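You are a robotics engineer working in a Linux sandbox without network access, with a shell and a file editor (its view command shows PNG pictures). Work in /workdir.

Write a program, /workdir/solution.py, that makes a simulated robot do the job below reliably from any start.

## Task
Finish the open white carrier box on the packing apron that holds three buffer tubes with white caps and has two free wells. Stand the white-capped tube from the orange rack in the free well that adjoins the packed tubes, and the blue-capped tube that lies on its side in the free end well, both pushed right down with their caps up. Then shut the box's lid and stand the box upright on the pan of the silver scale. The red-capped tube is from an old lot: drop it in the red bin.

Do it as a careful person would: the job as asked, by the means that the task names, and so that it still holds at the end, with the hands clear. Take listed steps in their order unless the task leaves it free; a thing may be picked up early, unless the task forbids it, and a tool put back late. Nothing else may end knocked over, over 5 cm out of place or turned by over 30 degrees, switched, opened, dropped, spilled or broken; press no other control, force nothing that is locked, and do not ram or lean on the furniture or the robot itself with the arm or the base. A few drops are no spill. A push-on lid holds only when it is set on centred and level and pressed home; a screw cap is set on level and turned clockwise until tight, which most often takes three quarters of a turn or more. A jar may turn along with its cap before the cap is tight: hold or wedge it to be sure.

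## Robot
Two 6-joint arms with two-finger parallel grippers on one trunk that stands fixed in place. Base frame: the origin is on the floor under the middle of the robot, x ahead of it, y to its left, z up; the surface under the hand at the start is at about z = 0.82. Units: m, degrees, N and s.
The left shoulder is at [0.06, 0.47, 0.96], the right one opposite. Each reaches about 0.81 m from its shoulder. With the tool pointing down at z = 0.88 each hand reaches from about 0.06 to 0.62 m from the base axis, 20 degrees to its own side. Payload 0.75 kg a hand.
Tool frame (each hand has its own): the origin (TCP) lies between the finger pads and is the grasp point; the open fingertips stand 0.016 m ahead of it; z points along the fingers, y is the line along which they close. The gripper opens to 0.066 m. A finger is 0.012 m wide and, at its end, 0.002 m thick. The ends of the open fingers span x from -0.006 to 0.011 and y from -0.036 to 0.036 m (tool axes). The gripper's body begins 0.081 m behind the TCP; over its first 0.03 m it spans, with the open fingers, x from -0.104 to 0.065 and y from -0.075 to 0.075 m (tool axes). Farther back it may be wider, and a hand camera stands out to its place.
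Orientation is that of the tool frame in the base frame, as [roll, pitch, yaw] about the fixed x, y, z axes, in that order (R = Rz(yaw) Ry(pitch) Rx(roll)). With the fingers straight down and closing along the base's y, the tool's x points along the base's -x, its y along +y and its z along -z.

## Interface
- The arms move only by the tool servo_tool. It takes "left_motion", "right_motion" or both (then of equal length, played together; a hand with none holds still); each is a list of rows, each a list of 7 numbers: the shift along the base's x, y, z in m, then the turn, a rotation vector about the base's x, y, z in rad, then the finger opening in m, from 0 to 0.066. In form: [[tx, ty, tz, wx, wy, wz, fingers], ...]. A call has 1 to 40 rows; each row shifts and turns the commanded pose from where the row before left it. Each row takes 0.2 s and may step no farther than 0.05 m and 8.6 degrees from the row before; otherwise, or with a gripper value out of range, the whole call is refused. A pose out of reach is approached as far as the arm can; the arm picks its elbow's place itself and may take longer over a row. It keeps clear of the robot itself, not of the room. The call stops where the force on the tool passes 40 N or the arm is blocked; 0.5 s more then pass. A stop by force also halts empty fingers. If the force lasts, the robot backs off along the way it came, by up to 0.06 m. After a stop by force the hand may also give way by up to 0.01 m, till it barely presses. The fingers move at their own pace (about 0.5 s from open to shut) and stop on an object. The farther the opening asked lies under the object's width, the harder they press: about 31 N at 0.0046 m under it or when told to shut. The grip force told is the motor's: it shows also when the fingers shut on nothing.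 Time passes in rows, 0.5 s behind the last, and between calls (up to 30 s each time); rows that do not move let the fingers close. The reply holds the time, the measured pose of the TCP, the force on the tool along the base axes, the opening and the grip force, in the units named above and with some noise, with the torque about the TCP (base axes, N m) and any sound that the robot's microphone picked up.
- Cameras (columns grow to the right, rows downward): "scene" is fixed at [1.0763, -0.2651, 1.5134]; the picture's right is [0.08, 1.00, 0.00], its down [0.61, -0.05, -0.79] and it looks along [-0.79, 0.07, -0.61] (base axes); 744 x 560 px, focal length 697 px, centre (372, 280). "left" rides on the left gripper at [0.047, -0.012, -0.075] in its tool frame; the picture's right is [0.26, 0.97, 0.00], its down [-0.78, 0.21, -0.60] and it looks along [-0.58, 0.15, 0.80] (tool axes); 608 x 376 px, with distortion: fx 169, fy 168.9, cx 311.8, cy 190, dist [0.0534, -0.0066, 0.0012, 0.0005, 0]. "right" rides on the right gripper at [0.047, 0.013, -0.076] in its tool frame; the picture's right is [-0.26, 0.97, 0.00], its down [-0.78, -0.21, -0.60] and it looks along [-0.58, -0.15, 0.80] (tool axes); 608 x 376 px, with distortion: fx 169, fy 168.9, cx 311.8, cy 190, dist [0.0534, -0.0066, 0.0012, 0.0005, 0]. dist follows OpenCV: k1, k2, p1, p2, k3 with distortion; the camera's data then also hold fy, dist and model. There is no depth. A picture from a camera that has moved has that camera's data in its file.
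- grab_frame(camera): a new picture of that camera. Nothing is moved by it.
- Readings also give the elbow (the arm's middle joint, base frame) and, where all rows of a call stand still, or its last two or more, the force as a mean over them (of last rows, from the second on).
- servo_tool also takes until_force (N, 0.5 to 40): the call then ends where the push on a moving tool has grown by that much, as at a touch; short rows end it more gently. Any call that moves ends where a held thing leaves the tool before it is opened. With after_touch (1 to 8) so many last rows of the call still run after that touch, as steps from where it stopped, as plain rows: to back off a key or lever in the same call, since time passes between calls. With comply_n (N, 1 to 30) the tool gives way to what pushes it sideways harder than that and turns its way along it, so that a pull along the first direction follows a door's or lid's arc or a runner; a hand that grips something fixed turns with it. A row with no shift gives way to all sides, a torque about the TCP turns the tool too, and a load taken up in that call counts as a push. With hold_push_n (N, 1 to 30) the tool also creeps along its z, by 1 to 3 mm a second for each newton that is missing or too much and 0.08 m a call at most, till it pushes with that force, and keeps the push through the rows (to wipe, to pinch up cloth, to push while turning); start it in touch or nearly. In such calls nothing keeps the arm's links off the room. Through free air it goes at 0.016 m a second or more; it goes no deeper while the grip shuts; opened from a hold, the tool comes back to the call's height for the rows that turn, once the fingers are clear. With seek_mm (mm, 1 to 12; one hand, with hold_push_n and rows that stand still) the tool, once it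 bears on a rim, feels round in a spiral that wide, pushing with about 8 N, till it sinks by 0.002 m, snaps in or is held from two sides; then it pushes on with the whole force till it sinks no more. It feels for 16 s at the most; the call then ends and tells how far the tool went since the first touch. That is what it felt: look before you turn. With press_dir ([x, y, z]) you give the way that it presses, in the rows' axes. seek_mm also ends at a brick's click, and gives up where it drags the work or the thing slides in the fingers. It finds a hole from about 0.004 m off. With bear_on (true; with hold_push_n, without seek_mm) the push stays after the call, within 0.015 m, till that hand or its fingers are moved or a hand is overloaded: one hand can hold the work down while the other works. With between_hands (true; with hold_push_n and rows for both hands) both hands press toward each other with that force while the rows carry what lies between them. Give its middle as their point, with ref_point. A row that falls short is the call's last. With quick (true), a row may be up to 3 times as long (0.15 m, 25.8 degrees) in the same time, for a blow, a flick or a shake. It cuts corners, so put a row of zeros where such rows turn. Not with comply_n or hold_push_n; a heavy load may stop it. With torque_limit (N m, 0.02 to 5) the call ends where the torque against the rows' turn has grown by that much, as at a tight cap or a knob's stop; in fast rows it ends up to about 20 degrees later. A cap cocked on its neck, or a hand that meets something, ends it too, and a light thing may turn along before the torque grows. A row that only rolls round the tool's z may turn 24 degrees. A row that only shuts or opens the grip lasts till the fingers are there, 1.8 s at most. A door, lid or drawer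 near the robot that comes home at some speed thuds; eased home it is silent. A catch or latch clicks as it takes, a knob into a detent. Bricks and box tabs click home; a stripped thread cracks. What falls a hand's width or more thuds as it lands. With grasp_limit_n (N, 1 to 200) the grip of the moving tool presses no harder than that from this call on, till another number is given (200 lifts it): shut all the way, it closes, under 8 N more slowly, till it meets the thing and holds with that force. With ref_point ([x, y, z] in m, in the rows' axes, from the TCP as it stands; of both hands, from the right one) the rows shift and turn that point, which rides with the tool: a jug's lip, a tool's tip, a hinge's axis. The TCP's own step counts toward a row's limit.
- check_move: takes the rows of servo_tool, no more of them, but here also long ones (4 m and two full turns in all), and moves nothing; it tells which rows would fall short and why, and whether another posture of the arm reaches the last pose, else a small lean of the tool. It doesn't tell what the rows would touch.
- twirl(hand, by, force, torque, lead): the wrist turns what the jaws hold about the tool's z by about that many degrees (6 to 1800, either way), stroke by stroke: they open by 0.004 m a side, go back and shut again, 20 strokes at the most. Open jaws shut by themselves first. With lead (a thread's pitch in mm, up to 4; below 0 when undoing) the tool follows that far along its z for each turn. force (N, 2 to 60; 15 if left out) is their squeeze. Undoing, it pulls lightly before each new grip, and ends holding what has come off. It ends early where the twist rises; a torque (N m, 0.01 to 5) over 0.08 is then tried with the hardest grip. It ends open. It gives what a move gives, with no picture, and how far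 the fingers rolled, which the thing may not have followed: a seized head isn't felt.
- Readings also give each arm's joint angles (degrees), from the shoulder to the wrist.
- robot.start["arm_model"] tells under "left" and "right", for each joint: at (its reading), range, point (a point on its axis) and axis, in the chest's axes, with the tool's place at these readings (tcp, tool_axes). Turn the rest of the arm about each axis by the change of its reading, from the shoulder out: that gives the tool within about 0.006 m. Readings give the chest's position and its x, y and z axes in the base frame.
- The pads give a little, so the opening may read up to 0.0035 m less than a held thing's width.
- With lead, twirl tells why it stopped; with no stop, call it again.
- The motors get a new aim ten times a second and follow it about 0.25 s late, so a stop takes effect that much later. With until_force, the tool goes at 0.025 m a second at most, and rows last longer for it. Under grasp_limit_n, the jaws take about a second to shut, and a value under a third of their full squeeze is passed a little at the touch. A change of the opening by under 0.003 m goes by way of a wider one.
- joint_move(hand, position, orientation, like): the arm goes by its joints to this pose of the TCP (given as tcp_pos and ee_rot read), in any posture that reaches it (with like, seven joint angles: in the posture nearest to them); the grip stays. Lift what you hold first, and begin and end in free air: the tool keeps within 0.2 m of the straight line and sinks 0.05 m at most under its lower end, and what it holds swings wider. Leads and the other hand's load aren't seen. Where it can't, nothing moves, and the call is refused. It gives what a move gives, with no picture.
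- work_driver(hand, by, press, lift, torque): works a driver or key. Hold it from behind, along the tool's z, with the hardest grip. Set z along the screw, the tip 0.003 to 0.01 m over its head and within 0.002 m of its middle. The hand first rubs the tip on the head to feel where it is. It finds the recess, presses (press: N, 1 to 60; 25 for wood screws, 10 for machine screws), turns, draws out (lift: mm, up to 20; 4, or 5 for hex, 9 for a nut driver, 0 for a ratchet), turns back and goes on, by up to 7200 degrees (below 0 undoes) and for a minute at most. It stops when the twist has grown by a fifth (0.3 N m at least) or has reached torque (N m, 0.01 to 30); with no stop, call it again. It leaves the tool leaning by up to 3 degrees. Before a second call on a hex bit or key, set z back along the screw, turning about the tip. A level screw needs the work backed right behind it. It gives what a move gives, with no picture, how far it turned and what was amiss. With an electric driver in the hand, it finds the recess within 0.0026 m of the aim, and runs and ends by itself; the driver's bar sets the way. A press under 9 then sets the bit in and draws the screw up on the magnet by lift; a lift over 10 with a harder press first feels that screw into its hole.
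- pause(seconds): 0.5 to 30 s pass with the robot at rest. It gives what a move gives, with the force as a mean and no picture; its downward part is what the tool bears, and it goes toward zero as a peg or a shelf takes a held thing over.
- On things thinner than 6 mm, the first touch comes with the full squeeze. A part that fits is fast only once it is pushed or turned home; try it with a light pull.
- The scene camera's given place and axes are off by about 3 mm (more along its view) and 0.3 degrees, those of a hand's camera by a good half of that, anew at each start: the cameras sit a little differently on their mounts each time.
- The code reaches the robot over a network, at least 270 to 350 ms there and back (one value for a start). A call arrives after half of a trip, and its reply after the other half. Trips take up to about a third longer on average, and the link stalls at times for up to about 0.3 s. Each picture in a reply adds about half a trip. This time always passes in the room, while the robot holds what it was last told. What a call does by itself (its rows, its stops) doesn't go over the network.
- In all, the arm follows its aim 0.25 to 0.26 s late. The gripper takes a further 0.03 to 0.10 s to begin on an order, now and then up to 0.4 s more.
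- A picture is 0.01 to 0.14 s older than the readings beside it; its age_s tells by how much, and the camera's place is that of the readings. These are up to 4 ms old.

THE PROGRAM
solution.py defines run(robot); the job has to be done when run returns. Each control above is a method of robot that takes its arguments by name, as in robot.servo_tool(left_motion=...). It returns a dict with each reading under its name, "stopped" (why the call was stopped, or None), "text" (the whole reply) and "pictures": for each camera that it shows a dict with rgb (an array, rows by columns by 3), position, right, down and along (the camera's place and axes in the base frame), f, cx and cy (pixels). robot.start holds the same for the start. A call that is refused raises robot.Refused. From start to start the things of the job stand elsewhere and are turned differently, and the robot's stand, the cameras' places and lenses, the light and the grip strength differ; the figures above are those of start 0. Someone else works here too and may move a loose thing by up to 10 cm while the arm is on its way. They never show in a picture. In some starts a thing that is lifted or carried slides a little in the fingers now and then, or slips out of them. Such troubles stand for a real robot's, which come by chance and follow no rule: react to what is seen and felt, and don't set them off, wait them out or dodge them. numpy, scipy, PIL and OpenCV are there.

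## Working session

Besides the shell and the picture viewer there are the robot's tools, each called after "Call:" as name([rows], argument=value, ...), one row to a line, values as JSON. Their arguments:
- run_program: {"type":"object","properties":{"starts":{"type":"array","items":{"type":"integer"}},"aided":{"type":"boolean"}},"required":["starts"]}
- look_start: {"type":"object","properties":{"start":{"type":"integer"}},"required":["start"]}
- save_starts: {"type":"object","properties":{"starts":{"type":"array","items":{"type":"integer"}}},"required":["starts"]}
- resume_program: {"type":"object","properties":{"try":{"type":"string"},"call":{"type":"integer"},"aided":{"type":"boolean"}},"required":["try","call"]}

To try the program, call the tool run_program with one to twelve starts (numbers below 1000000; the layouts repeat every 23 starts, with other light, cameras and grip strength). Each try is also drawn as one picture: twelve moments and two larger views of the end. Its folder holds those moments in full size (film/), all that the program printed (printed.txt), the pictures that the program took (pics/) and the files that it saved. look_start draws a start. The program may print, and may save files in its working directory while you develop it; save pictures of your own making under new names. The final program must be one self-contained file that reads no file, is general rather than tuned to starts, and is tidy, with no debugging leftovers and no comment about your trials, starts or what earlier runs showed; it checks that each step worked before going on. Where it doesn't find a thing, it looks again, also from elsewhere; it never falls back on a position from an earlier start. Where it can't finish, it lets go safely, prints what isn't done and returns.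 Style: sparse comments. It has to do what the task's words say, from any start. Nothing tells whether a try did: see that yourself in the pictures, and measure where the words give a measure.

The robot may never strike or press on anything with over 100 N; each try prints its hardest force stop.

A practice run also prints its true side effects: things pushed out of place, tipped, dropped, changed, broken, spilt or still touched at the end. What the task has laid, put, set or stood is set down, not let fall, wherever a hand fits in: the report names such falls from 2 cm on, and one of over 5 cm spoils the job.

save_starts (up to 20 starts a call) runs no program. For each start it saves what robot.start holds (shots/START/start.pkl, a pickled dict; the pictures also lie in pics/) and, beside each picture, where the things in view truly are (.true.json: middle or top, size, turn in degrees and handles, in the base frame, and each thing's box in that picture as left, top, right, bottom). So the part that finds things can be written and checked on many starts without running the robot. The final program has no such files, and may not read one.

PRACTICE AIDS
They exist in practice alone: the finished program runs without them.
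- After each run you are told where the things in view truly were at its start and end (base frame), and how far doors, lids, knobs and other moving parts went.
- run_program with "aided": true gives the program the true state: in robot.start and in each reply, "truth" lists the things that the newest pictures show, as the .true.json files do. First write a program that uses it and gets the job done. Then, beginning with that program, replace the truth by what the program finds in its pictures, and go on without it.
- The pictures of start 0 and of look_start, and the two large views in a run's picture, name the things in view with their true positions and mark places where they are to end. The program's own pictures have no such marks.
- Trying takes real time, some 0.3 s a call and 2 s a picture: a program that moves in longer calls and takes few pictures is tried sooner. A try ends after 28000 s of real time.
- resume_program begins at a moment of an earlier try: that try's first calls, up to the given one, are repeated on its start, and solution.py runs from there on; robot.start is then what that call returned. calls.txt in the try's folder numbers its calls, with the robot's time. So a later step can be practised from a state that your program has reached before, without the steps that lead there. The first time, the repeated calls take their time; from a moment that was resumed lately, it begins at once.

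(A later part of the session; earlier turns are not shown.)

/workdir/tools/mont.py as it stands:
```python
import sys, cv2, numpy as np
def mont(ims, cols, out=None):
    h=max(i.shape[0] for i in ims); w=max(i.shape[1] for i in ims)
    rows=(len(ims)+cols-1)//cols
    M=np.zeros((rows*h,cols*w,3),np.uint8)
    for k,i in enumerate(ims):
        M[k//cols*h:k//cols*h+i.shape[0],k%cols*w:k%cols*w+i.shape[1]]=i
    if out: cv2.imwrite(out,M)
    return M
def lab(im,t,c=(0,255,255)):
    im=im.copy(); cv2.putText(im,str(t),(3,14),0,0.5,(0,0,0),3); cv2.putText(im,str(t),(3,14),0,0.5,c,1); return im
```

View /workdir/v/m0.png

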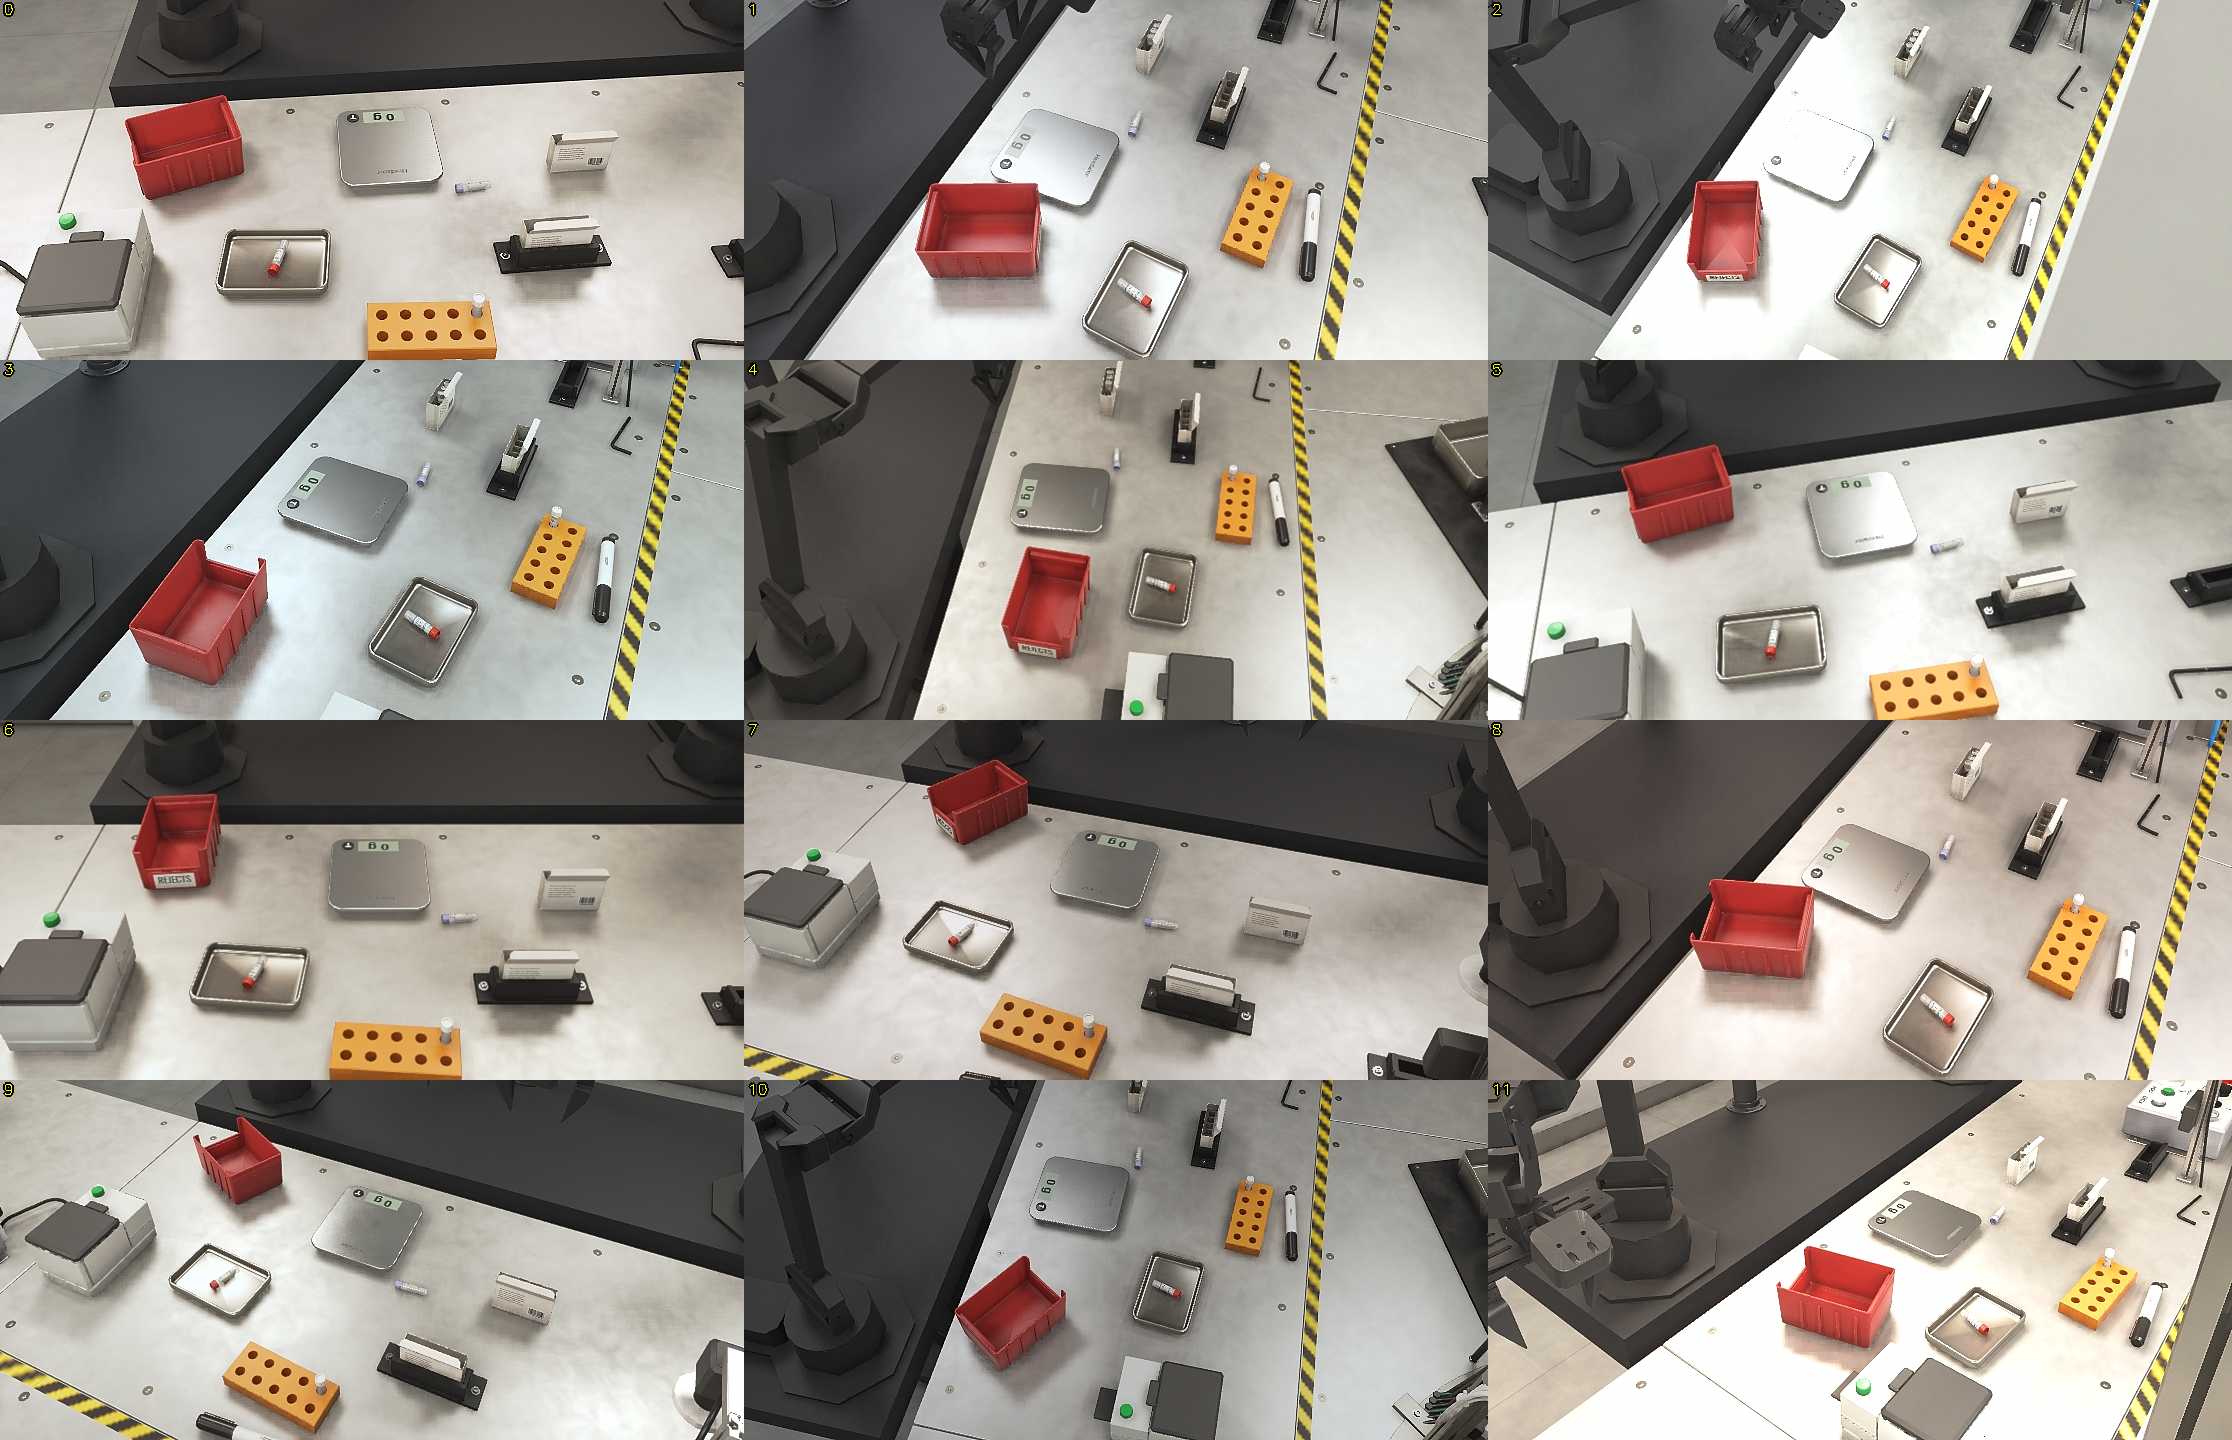

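View /workdir/v/m12.png

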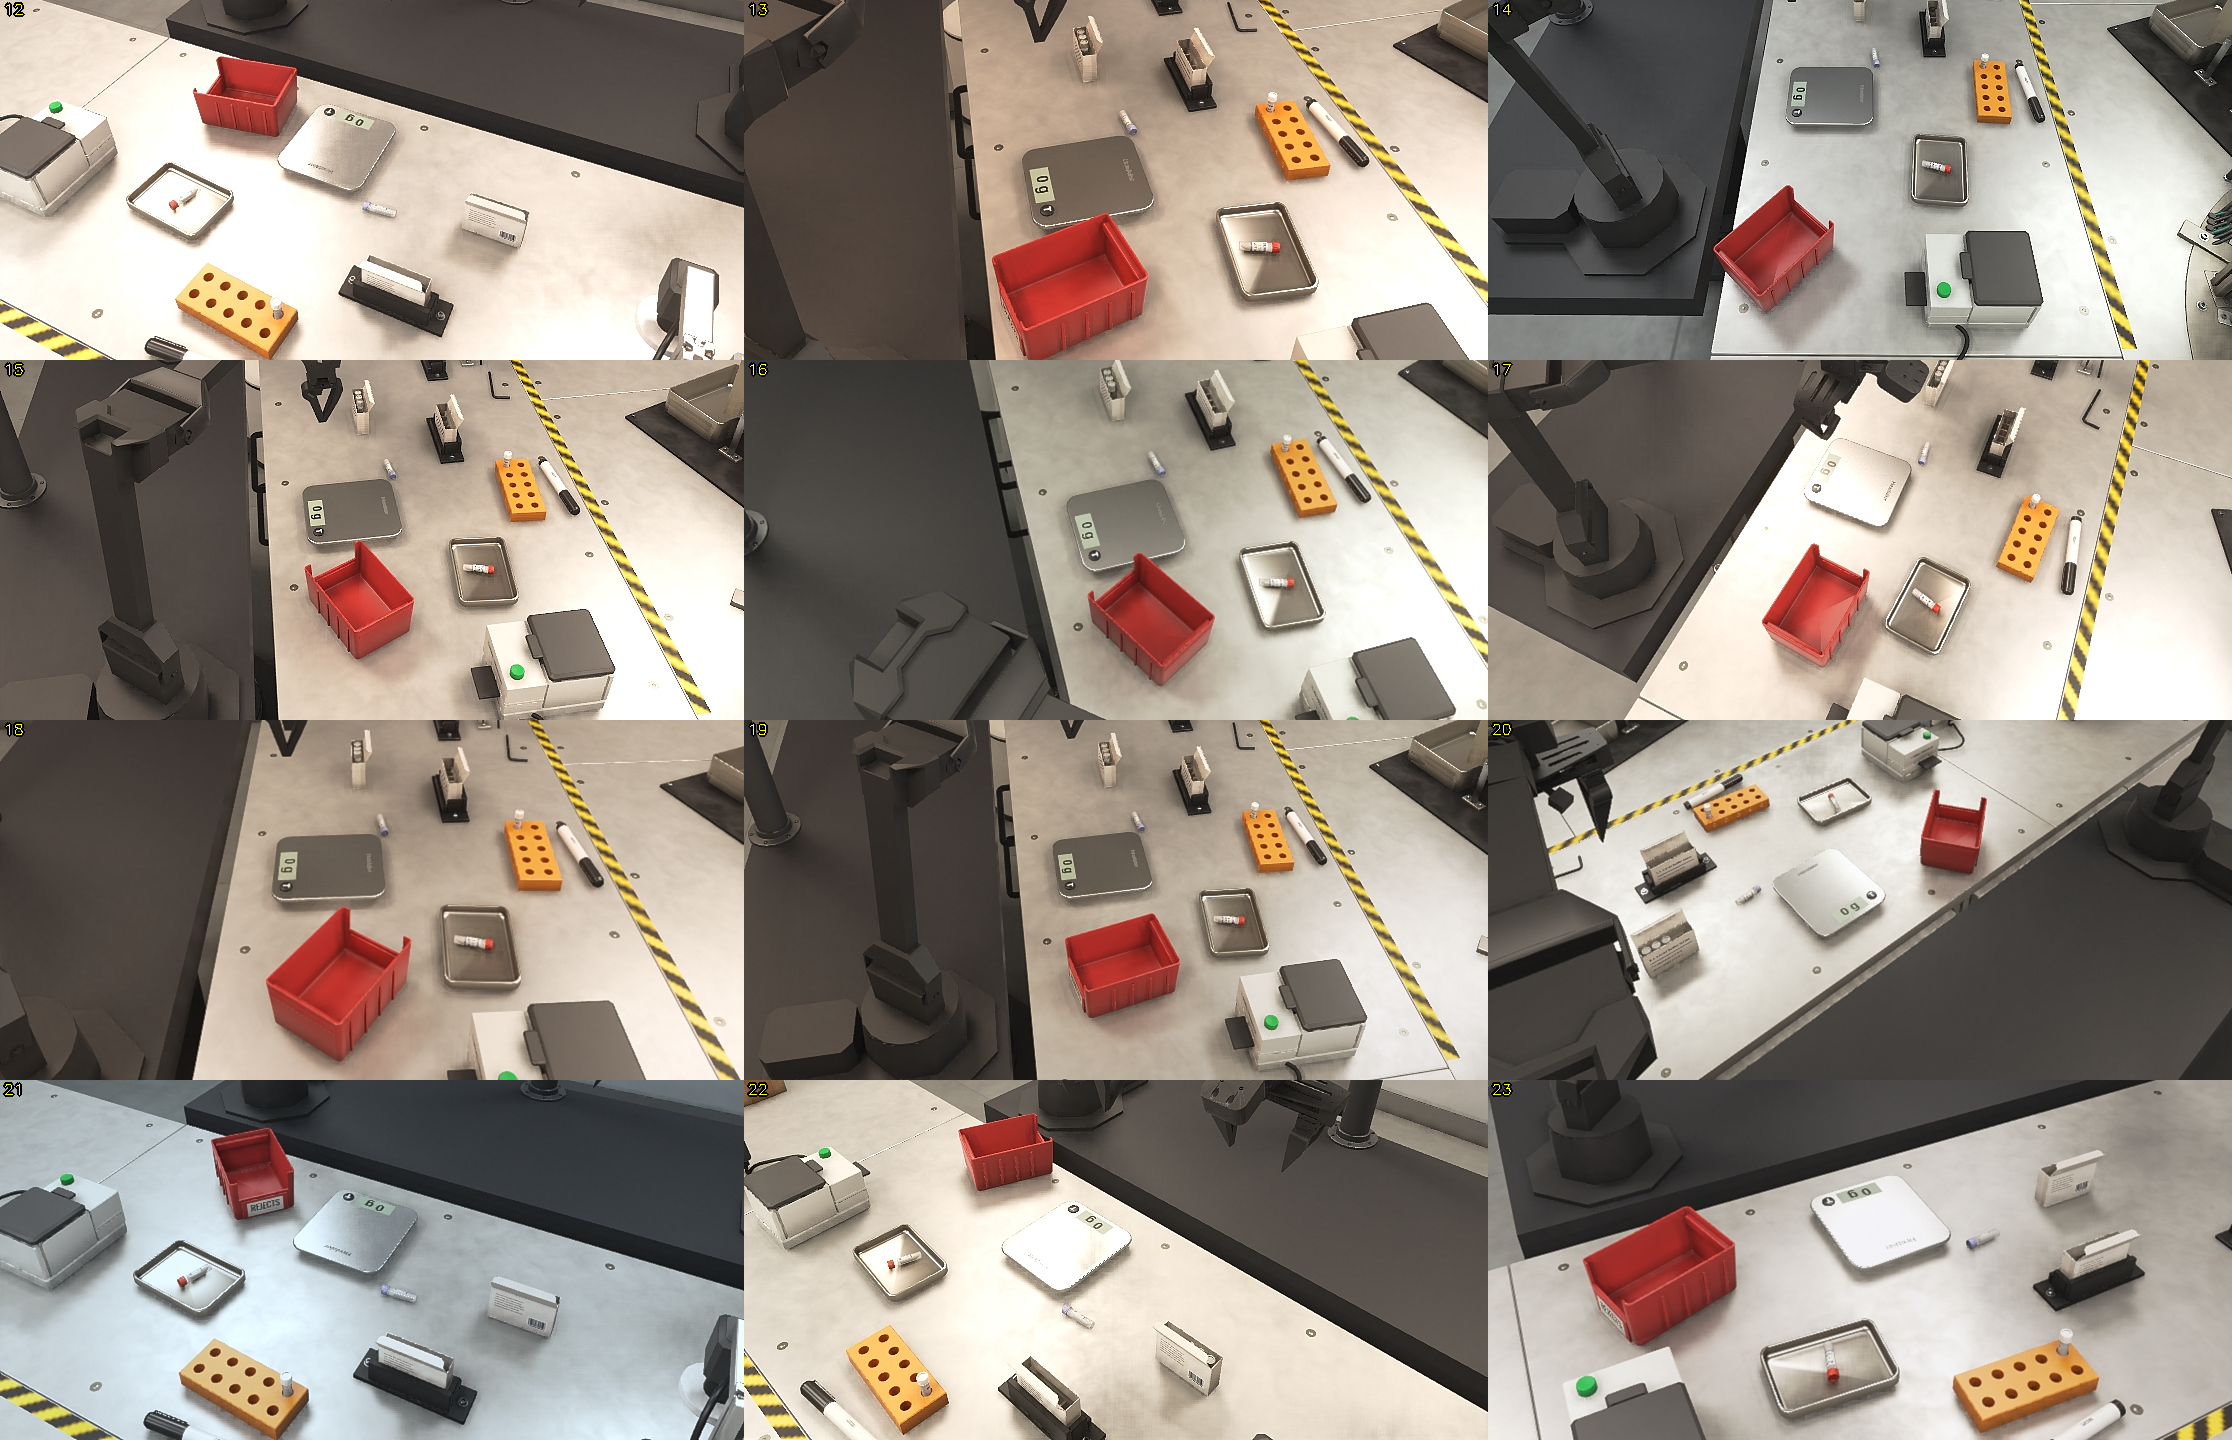

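```bash
cd /workdir; cat > tools/tab.py <<'E'
import json,pickle,sys
import numpy as np
def things(i):
    out=[]
    for c in ('scene','left','right'):
        for t in json.load(open(f'/workdir/shots/{i}/pics/000_{c}.true.json'))['things']:
            t.pop('box',None)
            if t not in out: out.append(t)
    return out
if __name__=='__main__':
  names=set()
  for i in range(0,40):
    T=things(i); s=pickle.load(open(f'shots/{i}/start.pkl','rb'))
    names|={t['name'] for t in T}
    def g(n,f=lambda t:True):
        r=[t for t in T if t['name'].startswith(n) and f(t)]
        return (r[0].get('centre',r[0].get('top')),r[0].get('yaw')) if r else None
    b=g('carrier box',lambda t:t['foot_top_z'][0]<min(u['foot_top_z'][0] for u in T if u['name']=='check scale')+0.003)
    print(i,'box',b,'blue',g('loose'),'red',g('red-c'),'wh',g('packed',lambda t:t['centre'][0]>b[0][0]+.1),'bin',g('reject'),'pan',g('check scale pan'))
    print('     L',s['left_tcp_pos'],'R',s['right_tcp_pos'],'cam',s['pictures']['scene']['position'],s['pictures']['scene']['f'],s['pictures']['left']['f'],s['pictures']['right']['f'], s['arm_model']['left']['point'][1],s['chest position'])
  print(names)
E
python3 tools/tab.py
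```

```text
0 box ([0.4, 0.08, 0.845], -90.0) blue ([0.433, -0.073, 0.826], 0.0) red ([0.53, -0.331, 0.83], -101.0) wh ([0.636, -0.112, 0.846], -90.0) bin ([0.351, -0.458, 0.855], 18.0) pan ([0.368, -0.18, 0.838], -90.0)
     L [0.2863, 0.0467, 1.0745] R [0.3096, -0.1719, 1.1245] cam [ 1.0763 -0.2651  1.5134] 697.3 169.0 169.0 [0.06, 0.47, 0.0] [-0.0, 0.0001, 0.9599]
1 box ([0.4, 0.08, 0.845], -90.0) blue ([0.433, -0.073, 0.826], 0.0) red ([0.53, -0.331, 0.83], -101.0) wh ([0.636, -0.112, 0.846], -90.0) bin ([0.326, -0.339, 0.855], 113.0) pan ([0.368, -0.18, 0.838], -90.0)
     L [0.271, 0.1041, 1.0759] R [0.3399, -0.2438, 1.0997] cam [ 0.6464 -0.6693  1.5609] 626.8 169.0 169.0 [0.06, 0.47, 0.0] [0.0001, 0.0001, 0.96]
2 box ([0.4, 0.03, 0.845], -90.0) blue ([0.433, -0.123, 0.826], 0.0) red ([0.53, -0.381, 0.83], -101.0) wh ([0.636, -0.162, 0.846], -90.0) bin ([0.293, -0.427, 0.855], 27.0) pan ([0.368, -0.23, 0.838], -90.0)
     L [0.2865, 0.0458, 1.0748] R [0.3098, -0.2814, 1.1583] cam [ 0.7075 -0.8069  1.9604] 769.3 169.0 169.0 [0.06, 0.47, 0.0] [0.0001, 0.0001, 0.9601]
3 box ([0.4, 0.13, 0.845], -90.0) blue ([0.433, -0.023, 0.826], 0.0) red ([0.53, -0.281, 0.83], -101.0) wh ([0.636, -0.062, 0.846], -90.0) bin ([0.298, -0.388, 0.855], -175.0) pan ([0.368, -0.13, 0.838], -90.0)
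     L [0.268, 0.1123, 1.1157] R [0.2695, -0.1067, 1.0763] cam [ 0.6824 -0.7542  1.5132] 677.8 169.0 169.0 [0.06, 0.47, 0.0] [-0.0001, -0.0001, 0.9599]
4 box ([0.4, 0.13, 0.845], -90.0) blue ([0.433, -0.023, 0.826], 0.0) red ([0.53, -0.281, 0.83], -101.0) wh ([0.636, -0.062, 0.846], -90.0) bin ([0.368, -0.348, 0.855], -4.0) pan ([0.368, -0.13, 0.838], -90.0)
     L [0.3151, 0.1628, 1.0763] R [0.2676, -0.1121, 1.0764] cam [ 0.5333 -0.9454  1.838 ] 769.3 169.0 169.0 [0.06, 0.47, 0.0] [0.0, -0.0001, 0.9601]
5 box ([0.4, 0.13, 0.845], -90.0) blue ([0.433, -0.023, 0.826], 0.0) red ([0.53, -0.281, 0.83], -101.0) wh ([0.636, -0.062, 0.846], -90.0) bin ([0.274, -0.382, 0.855], 9.0) pan ([0.368, -0.13, 0.838], -90.0)
     L [0.2625, 0.1236, 1.1154] R [0.2672, -0.113, 1.0765] cam [ 1.0097 -0.2928  1.5286] 662.1 169.0 169.0 [0.06, 0.47, 0.0] [0.0001, -0.0001, 0.9598]
6 box ([0.4, 0.13, 0.845], -90.0) blue ([0.433, -0.023, 0.826], 0.0) red ([0.53, -0.281, 0.83], -101.0) wh ([0.636, -0.062, 0.846], -90.0) bin ([0.301, -0.421, 0.855], 95.0) pan ([0.368, -0.13, 0.838], -90.0)
     L [0.266, 0.1155, 1.0999] R [0.3055, -0.18, 1.0764] cam [ 1.0959 -0.146   1.453 ] 670.3 169.0 169.0 [0.06, 0.47, 0.0] [0.0, 0.0001, 0.96]
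7 box ([0.4, 0.13, 0.845], -90.0) blue ([0.433, -0.023, 0.826], 0.0) red ([0.53, -0.281, 0.83], -101.0) wh ([0.636, -0.062, 0.846], -90.0) bin ([0.273, -0.382, 0.855], 59.0) pan ([0.368, -0.13, 0.838], -90.0)
     L [0.2783, 0.0828, 1.0761] R [0.2685, -0.1096, 1.0759] cam [1.026  0.0844 1.4718] 611.4 169.0 169.0 [0.06, 0.47, 0.0] [0.0, -0.0001, 0.96]
8 box ([0.4, 0.08, 0.845], -90.0) blue ([0.433, -0.073, 0.826], 0.0) red ([0.53, -0.331, 0.83], -101.0) wh ([0.636, -0.112, 0.846], -90.0) bin ([0.283, -0.355, 0.855], -67.0) pan ([0.368, -0.18, 0.838], -90.0)
     L [0.2822, 0.0662, 1.075] R [0.2883, -0.2053, 1.1387] cam [ 0.6432 -0.7179  1.5397] 636.0 169.0 169.0 [0.06, 0.47, 0.0] [0.0, 0.0001, 0.9603]
9 box ([0.4, 0.13, 0.845], -90.0) blue ([0.433, -0.023, 0.826], 0.0) red ([0.53, -0.281, 0.83], -101.0) wh ([0.636, -0.062, 0.846], -90.0) bin ([0.316, -0.396, 0.855], -27.0) pan ([0.368, -0.13, 0.838], -90.0)
     L [0.2767, 0.0858, 1.0754] R [0.267, -0.1129, 1.0756] cam [0.9606 0.1529 1.5208] 600.3 169.0 169.0 [0.06, 0.47, 0.0] [0.0002, 0.0, 0.96]
10 box ([0.4, 0.13, 0.845], -90.0) blue ([0.433, -0.023, 0.826], 0.0) red ([0.53, -0.281, 0.83], -101.0) wh ([0.636, -0.062, 0.846], -90.0) bin ([0.309, -0.387, 0.855], 147.0) pan ([0.368, -0.13, 0.838], -90.0)
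     L [0.2776, 0.0848, 1.0986] R [0.2618, -0.1236, 1.0767] cam [ 0.586  -0.8927  1.9276] 769.3 169.0 169.0 [0.06, 0.47, 0.0] [0.0, 0.0001, 0.9599]
11 box ([0.4, 0.13, 0.845], -90.0) blue ([0.433, -0.023, 0.826], 0.0) red ([0.53, -0.281, 0.83], -101.0) wh ([0.636, -0.062, 0.846], -90.0) bin ([0.363, -0.379, 0.855], -75.0) pan ([0.368, -0.13, 0.838], -90.0)
     L [0.2782, 0.0812, 1.0761] R [0.3191, -0.7264, 1.0637] cam [ 0.833  -0.946   1.5168] 687.2 169.0 169.0 [0.06, 0.47, 0.0] [0.0001, -0.0001, 0.9599]
12 box ([0.4, 0.13, 0.845], -90.0) blue ([0.433, -0.023, 0.826], 0.0) red ([0.53, -0.281, 0.83], -101.0) wh ([0.636, -0.062, 0.846], -90.0) bin ([0.33, -0.304, 0.855], 10.0) pan ([0.368, -0.13, 0.838], -90.0)
     L [0.2605, 0.1277, 1.1218] R [0.2654, -0.1162, 1.0761] cam [0.948  0.2018 1.5026] 616.9 169.0 169.0 [0.06, 0.47, 0.0] [0.0, -0.0001, 0.9601]
13 box ([0.4, 0.08, 0.845], -90.0) blue ([0.433, -0.073, 0.826], 0.0) red ([0.53, -0.331, 0.83], -101.0) wh ([0.636, -0.112, 0.846], -90.0) bin ([0.299, -0.353, 0.855], -76.0) pan ([0.368, -0.18, 0.838], -90.0)
     L [0.2753, 0.0918, 1.0757] R [0.2971, -0.193, 1.1112] cam [ 0.2424 -0.8098  1.494 ] 694.2 169.0 169.0 [0.06, 0.47, 0.0] [0.0, 0.0001, 0.9601]
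14 box ([0.4, 0.03, 0.845], -90.0) blue ([0.433, -0.123, 0.826], 0.0) red ([0.53, -0.381, 0.83], -101.0) wh ([0.636, -0.162, 0.846], -90.0) bin ([0.288, -0.538, 0.855], 138.0) pan ([0.368, -0.23, 0.838], -90.0)
     L [0.2854, 0.0534, 1.0754] R [0.3136, -0.2775, 1.1331] cam [ 0.4089 -0.9025  1.6026] 560.0 169.0 169.0 [0.06, 0.47, 0.0] [0.0, -0.0001, 0.96]
15 box ([0.4, 0.13, 0.845], -90.0) blue ([0.433, -0.023, 0.826], 0.0) red ([0.53, -0.281, 0.83], -101.0) wh ([0.636, -0.062, 0.846], -90.0) bin ([0.336, -0.335, 0.855], -154.0) pan ([0.368, -0.13, 0.838], -90.0)
     L [0.2768, 0.0881, 1.0756] R [0.3077, -0.1758, 1.0989] cam [ 0.2497 -1.0536  1.727 ] 769.3 169.0 169.0 [0.06, 0.47, 0.0] [0.0001, -0.0001, 0.9602]
16 box ([0.4, 0.13, 0.845], -90.0) blue ([0.433, -0.023, 0.826], 0.0) red ([0.53, -0.281, 0.83], -101.0) wh ([0.636, -0.062, 0.846], -90.0) bin ([0.336, -0.302, 0.855], -151.0) pan ([0.368, -0.13, 0.838], -90.0)
     L [0.272, 0.1014, 1.0762] R [0.3243, -0.7227, 1.1016] cam [ 0.1594 -0.7767  1.7763] 769.3 169.0 169.0 [0.06, 0.47, 0.0] [0.0, -0.0, 0.9599]
17 box ([0.4, 0.08, 0.845], -90.0) blue ([0.433, -0.073, 0.826], 0.0) red ([0.53, -0.331, 0.83], -101.0) wh ([0.636, -0.112, 0.846], -90.0) bin ([0.39, -0.412, 0.855], 176.0) pan ([0.368, -0.18, 0.838], -90.0)
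     L [0.2727, 0.0998, 1.0756] R [0.3447, -0.2371, 1.0766] cam [ 0.5713 -0.668   1.6934] 583.1 169.0 169.0 [0.06, 0.47, 0.0] [0.0001, -0.0, 0.9599]
18 box ([0.4, 0.13, 0.845], -90.0) blue ([0.433, -0.023, 0.826], 0.0) red ([0.53, -0.281, 0.83], -101.0) wh ([0.636, -0.062, 0.846], -90.0) bin ([0.366, -0.355, 0.855], 143.0) pan ([0.368, -0.13, 0.838], -90.0)
     L [0.2721, 0.1011, 1.0761] R [0.3119, -0.1686, 1.0768] cam [ 0.3769 -0.8478  1.4353] 655.0 169.0 169.0 [0.06, 0.47, 0.0] [-0.0001, -0.0, 0.9601]
19 box ([0.4, 0.08, 0.845], -90.0) blue ([0.433, -0.073, 0.826], 0.0) red ([0.53, -0.331, 0.83], -101.0) wh ([0.636, -0.112, 0.846], -90.0) bin ([0.346, -0.411, 0.855], -79.0) pan ([0.368, -0.18, 0.838], -90.0)
     L [0.283, 0.0647, 1.0752] R [0.3094, -0.1726, 1.13] cam [ 0.226  -1.098   1.7446] 769.3 169.0 169.0 [0.06, 0.47, 0.0] [-0.0, -0.0001, 0.9601]Traceback (most recent call last):
  File "/workdir/tools/tab.py", line 18, in <module>
    b=g('carrier box',lambda t:t['foot_top_z'][0]<min(u['foot_top_z'][0] for u in T if u['name']=='check scale')+0.003)
  File "/workdir/tools/tab.py", line 16, in g
    r=[t for t in T if t['name'].startswith(n) and f(t)]
                                                   ~^^^
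  File "/workdir/tools/tab.py", line 18, in <lambda>
    b=g('carrier box',lambda t:t['foot_top_z'][0]<min(u['foot_top_z'][0] for u in T if u['name']=='check scale')+0.003)
                                                  ~~~^^^^^^^^^^^^^^^^^^^^^^^^^^^^^^^^^^^^^^^^^^^^^^^^^^^^^^^^^^^
ValueError: min() iterable argument is empty
```

```bash
cd /workdir; sed -i "s/min(u\['foot_top_z'\]\[0\] for u in T if u\['name'\]=='check scale')+0.003/0.823/" tools/tab.py; python3 tools/tab.py | tail -42 | cut -c1-230
```

```text
     L [0.283, 0.0647, 1.0752] R [0.3094, -0.1726, 1.13] cam [ 0.226  -1.098   1.7446] 769.3 169.0 169.0 [0.06, 0.47, 0.0] [-0.0, -0.0001, 0.9601]
20 box ([0.4, 0.33, 0.845], -90.0) blue ([0.433, 0.177, 0.826], 0.0) red ([0.53, -0.081, 0.83], -101.0) wh ([0.636, 0.138, 0.846], -90.0) bin ([0.303, -0.179, 0.855], 35.0) pan ([0.368, 0.07, 0.838], -90.0)
     L [0.3451, 0.4069, 1.1511] R [0.3958, -0.4703, 1.0368] cam [-0.1878  0.4454  1.567 ] 579.1 169.0 169.0 [0.06, 0.47, 0.0] [-0.0002, 0.0, 0.9601]
21 box ([0.4, 0.13, 0.845], -90.0) blue ([0.433, -0.023, 0.826], 0.0) red ([0.53, -0.281, 0.83], -101.0) wh ([0.636, -0.062, 0.846], -90.0) bin ([0.325, -0.33, 0.855], 140.0) pan ([0.368, -0.13, 0.838], -90.0)
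     L [0.2665, 0.1153, 1.1034] R [0.2624, -0.1242, 1.0763] cam [0.9875 0.2174 1.4323] 641.0 169.0 169.0 [0.06, 0.47, 0.0] [-0.0, -0.0001, 0.96]
22 box ([0.4, 0.08, 0.845], -90.0) blue ([0.433, -0.073, 0.826], 0.0) red ([0.53, -0.331, 0.83], -101.0) wh ([0.636, -0.112, 0.846], -90.0) bin ([0.275, -0.407, 0.855], -114.0) pan ([0.368, -0.18, 0.838], -90.0)
     L [0.2814, 0.0723, 1.0753] R [0.3116, -0.1685, 1.0761] cam [0.8117 0.3418 1.4737] 630.8 169.0 169.0 [0.06, 0.47, 0.0] [0.0002, -0.0002, 0.96]
23 box ([0.4, 0.08, 0.845], -90.0) blue ([0.433, -0.073, 0.826], 0.0) red ([0.53, -0.331, 0.83], -101.0) wh ([0.636, -0.112, 0.846], -90.0) bin ([0.351, -0.458, 0.855], 18.0) pan ([0.368, -0.18, 0.838], -90.0)
     L [0.283, 0.0653, 1.0954] R [0.3066, -0.1772, 1.1183] cam [ 1.0267 -0.5444  1.4676] 769.3 169.0 169.0 [0.06, 0.47, 0.0] [0.0002, -0.0, 0.9599]
24 box ([0.4, 0.08, 0.845], -90.0) blue ([0.433, -0.073, 0.826], 0.0) red ([0.53, -0.331, 0.83], -101.0) wh ([0.636, -0.112, 0.846], -90.0) bin ([0.326, -0.339, 0.855], 113.0) pan ([0.368, -0.18, 0.838], -90.0)
     L [0.2843, 0.0599, 1.0749] R [0.2935, -0.7503, 1.0647] cam [ 0.6209 -0.833   1.7581] 769.3 169.0 169.0 [0.06, 0.47, 0.0] [-0.0002, -0.0, 0.9601]
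25 box ([0.4, 0.03, 0.845], -90.0) blue ([0.433, -0.123, 0.826], 0.0) red ([0.53, -0.381, 0.83], -101.0) wh ([0.636, -0.162, 0.846], -90.0) bin ([0.293, -0.427, 0.855], 27.0) pan ([0.368, -0.23, 0.838], -90.0)
     L [0.2869, 0.0434, 1.0744] R [0.3173, -0.273, 1.1446] cam [ 0.7434 -0.8058  1.4194] 677.4 169.0 169.0 [0.06, 0.47, 0.0] [-0.0001, -0.0, 0.9597]
26 box ([0.4, 0.13, 0.845], -90.0) blue ([0.433, -0.023, 0.826], 0.0) red ([0.53, -0.281, 0.83], -101.0) wh ([0.636, -0.062, 0.846], -90.0) bin ([0.298, -0.388, 0.855], -175.0) pan ([0.368, -0.13, 0.838], -90.0)
     L [0.2632, 0.1229, 1.1032] R [0.3132, -0.1658, 1.1064] cam [0.9332 0.2944 1.4527] 636.5 169.0 169.0 [0.06, 0.47, 0.0] [-0.0, -0.0002, 0.9602]
27 box ([0.4, 0.13, 0.845], -90.0) blue ([0.433, -0.023, 0.826], 0.0) red ([0.53, -0.281, 0.83], -101.0) wh ([0.636, -0.062, 0.846], -90.0) bin ([0.368, -0.348, 0.855], -4.0) pan ([0.368, -0.13, 0.838], -90.0)
     L [0.2654, 0.1179, 1.1209] R [0.3214, -0.7243, 1.0625] cam [ 0.3071 -0.8141  1.7828] 758.2 169.0 169.0 [0.06, 0.47, 0.0] [-0.0001, -0.0002, 0.9598]
28 box ([0.4, 0.13, 0.845], -90.0) blue ([0.433, -0.023, 0.826], 0.0) red ([0.53, -0.281, 0.83], -101.0) wh ([0.636, -0.062, 0.846], -90.0) bin ([0.274, -0.382, 0.855], 9.0) pan ([0.368, -0.13, 0.838], -90.0)
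     L [0.2647, 0.1188, 1.0761] R [0.3146, -0.1626, 1.0771] cam [ 0.3676 -0.7846  1.5922] 607.9 169.0 169.0 [0.06, 0.47, 0.0] [0.0, -0.0, 0.9601]
29 box ([0.4, 0.13, 0.845], -90.0) blue ([0.433, -0.023, 0.826], 0.0) red ([0.53, -0.281, 0.83], -101.0) wh ([0.636, -0.062, 0.846], -90.0) bin ([0.301, -0.421, 0.855], 95.0) pan ([0.368, -0.13, 0.838], -90.0)
     L [0.2732, 0.0969, 1.0756] R [0.2683, -0.1106, 1.0762] cam [ 0.3366 -0.8759  1.4958] 642.7 169.0 169.0 [0.06, 0.47, 0.0] [-0.0, -0.0001, 0.96]
30 box ([0.4, 0.13, 0.845], -90.0) blue ([0.433, -0.023, 0.826], 0.0) red ([0.53, -0.281, 0.83], -101.0) wh ([0.636, -0.062, 0.846], -90.0) bin ([0.273, -0.382, 0.855], 59.0) pan ([0.368, -0.13, 0.838], -90.0)
     L [0.262, 0.1246, 1.0764] R [0.2687, -0.1089, 1.0756] cam [ 0.2292 -0.7284  1.6428] 596.1 169.0 169.0 [0.06, 0.47, 0.0] [-0.0001, 0.0, 0.9601]
31 box ([0.4, 0.08, 0.845], -90.0) blue ([0.433, -0.073, 0.826], 0.0) red ([0.53, -0.331, 0.83], -101.0) wh ([0.636, -0.112, 0.846], -90.0) bin ([0.283, -0.355, 0.855], -67.0) pan ([0.368, -0.18, 0.838], -90.0)
     L [0.2782, 0.0832, 1.0756] R [0.3497, -0.229, 1.0764] cam [ 0.8637 -0.5639  1.5071] 652.8 169.0 169.0 [0.06, 0.47, 0.0] [0.0, -0.0001, 0.9601]
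32 box ([0.4, 0.13, 0.845], -90.0) blue ([0.433, -0.023, 0.826], 0.0) red ([0.53, -0.281, 0.83], -101.0) wh ([0.636, -0.062, 0.846], -90.0) bin ([0.316, -0.396, 0.855], -27.0) pan ([0.368, -0.13, 0.838], -90.0)
     L [0.2666, 0.1134, 1.0759] R [0.3107, -0.1705, 1.0764] cam [ 1.0528 -0.4008  1.4267] 729.4 169.0 169.0 [0.06, 0.47, 0.0] [-0.0001, 0.0001, 0.96]
33 box ([0.4, 0.13, 0.845], -90.0) blue ([0.433, -0.023, 0.826], 0.0) red ([0.53, -0.281, 0.83], -101.0) wh ([0.636, -0.062, 0.846], -90.0) bin ([0.309, -0.387, 0.855], 147.0) pan ([0.368, -0.13, 0.838], -90.0)
     L [0.2625, 0.1239, 1.0767] R [0.3187, -0.7266, 1.0596] cam [ 1.1566 -0.2274  1.4794] 608.1 169.0 169.0 [0.06, 0.47, 0.0] [-0.0, 0.0001, 0.96]
34 box ([0.4, 0.13, 0.845], -90.0) blue ([0.433, -0.023, 0.826], 0.0) red ([0.53, -0.281, 0.83], -101.0) wh ([0.636, -0.062, 0.846], -90.0) bin ([0.363, -0.379, 0.855], -75.0) pan ([0.368, -0.13, 0.838], -90.0)
     L [0.3171, 0.1578, 1.0769] R [0.2601, -0.1293, 1.0771] cam [ 1.017  -0.3797  1.4894] 729.0 169.0 169.0 [0.06, 0.47, 0.0] [-0.0, -0.0002, 0.9599]
35 box ([0.4, 0.13, 0.845], -90.0) blue ([0.433, -0.023, 0.826], 0.0) red ([0.53, -0.281, 0.83], -101.0) wh ([0.636, -0.062, 0.846], -90.0) bin ([0.33, -0.304, 0.855], 10.0) pan ([0.368, -0.13, 0.838], -90.0)
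     L [0.2667, 0.1136, 1.0753] R [0.316, -0.1596, 1.0762] cam [1.0537 0.0945 1.4101] 648.1 169.0 169.0 [0.06, 0.47, 0.0] [-0.0, 0.0, 0.9598]
36 box ([0.4, 0.08, 0.845], -90.0) blue ([0.433, -0.073, 0.826], 0.0) red ([0.53, -0.331, 0.83], -101.0) wh ([0.636, -0.112, 0.846], -90.0) bin ([0.299, -0.353, 0.855], -76.0) pan ([0.368, -0.18, 0.838], -90.0)
     L [0.2768, 0.0874, 1.0753] R [0.305, -0.18, 1.1176] cam [ 0.2795 -0.7573  1.5658] 663.6 169.0 169.0 [0.06, 0.47, 0.0] [-0.0001, -0.0002, 0.9601]
37 box ([0.4, 0.03, 0.845], -90.0) blue ([0.433, -0.123, 0.826], 0.0) red ([0.53, -0.381, 0.83], -101.0) wh ([0.636, -0.162, 0.846], -90.0) bin ([0.288, -0.538, 0.855], 138.0) pan ([0.368, -0.23, 0.838], -90.0)
     L [0.2865, 0.0451, 1.0751] R [0.2787, -0.2188, 1.1503] cam [ 1.0216 -0.4932  1.515 ] 715.0 169.0 169.0 [0.06, 0.47, 0.0] [-0.0, -0.0001, 0.9599]
38 box ([0.4, 0.13, 0.845], -90.0) blue ([0.433, -0.023, 0.826], 0.0) red ([0.53, -0.281, 0.83], -101.0) wh ([0.636, -0.062, 0.846], -90.0) bin ([0.336, -0.335, 0.855], -155.0) pan ([0.368, -0.13, 0.838], -90.0)
     L [0.2713, 0.1034, 1.0762] R [0.3215, -0.7237, 1.0626] cam [ 0.4821 -0.8906  1.7151] 769.3 169.0 169.0 [0.06, 0.47, 0.0] [-0.0003, -0.0, 0.9601]
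39 box ([0.4, 0.13, 0.845], -90.0) blue ([0.433, -0.023, 0.826], 0.0) red ([0.53, -0.281, 0.83], -101.0) wh ([0.636, -0.062, 0.846], -90.0) bin ([0.336, -0.302, 0.855], -151.0) pan ([0.368, -0.13, 0.838], -90.0)
     L [0.3162, 0.16, 1.0766] R [0.324, -0.7218, 1.0632] cam [0.9503 0.2695 1.4912] 662.6 169.0 169.0 [0.06, 0.47, 0.0] [0.0001, -0.0001, 0.96]
{'shipping carton left flap', 'steel tray', 'box lid', 'carrier box', 'loose small tube', 'reject bin', 'last well of the carrier box in dial pocket 3', 'shipping carton front flap', 'check scale pan', 'check scale tare button', '
```

```bash
cd /workdir; python3 -c "
import sys,json; sys.path.insert(0,'tools')
from mont import *
ims=[]
for i in (0,1,3,8,13,18,20,22,23,16,11,7):
    T=json.load(open(f'shots/{i}/pics/000_scene.true.json'))['things']
    t=[t for t in T if t['name']=='carrier box' and t['centre'][0]<.45][0]
    b=t['box']; cx,cy=(b[0]+b[2])//2,(b[1]+b[3])//2-8
    im=cv2.imread(f'shots/{i}/pics/000_scene.png')
    ims.append(lab(cv2.resize(im[cy-45:cy+45,cx-45:cx+45],None,fx=5,fy=5,interpolation=cv2.INTER_CUBIC),i))
mont(ims,4,'v/box.png')
"
```

```text
(no output)
```

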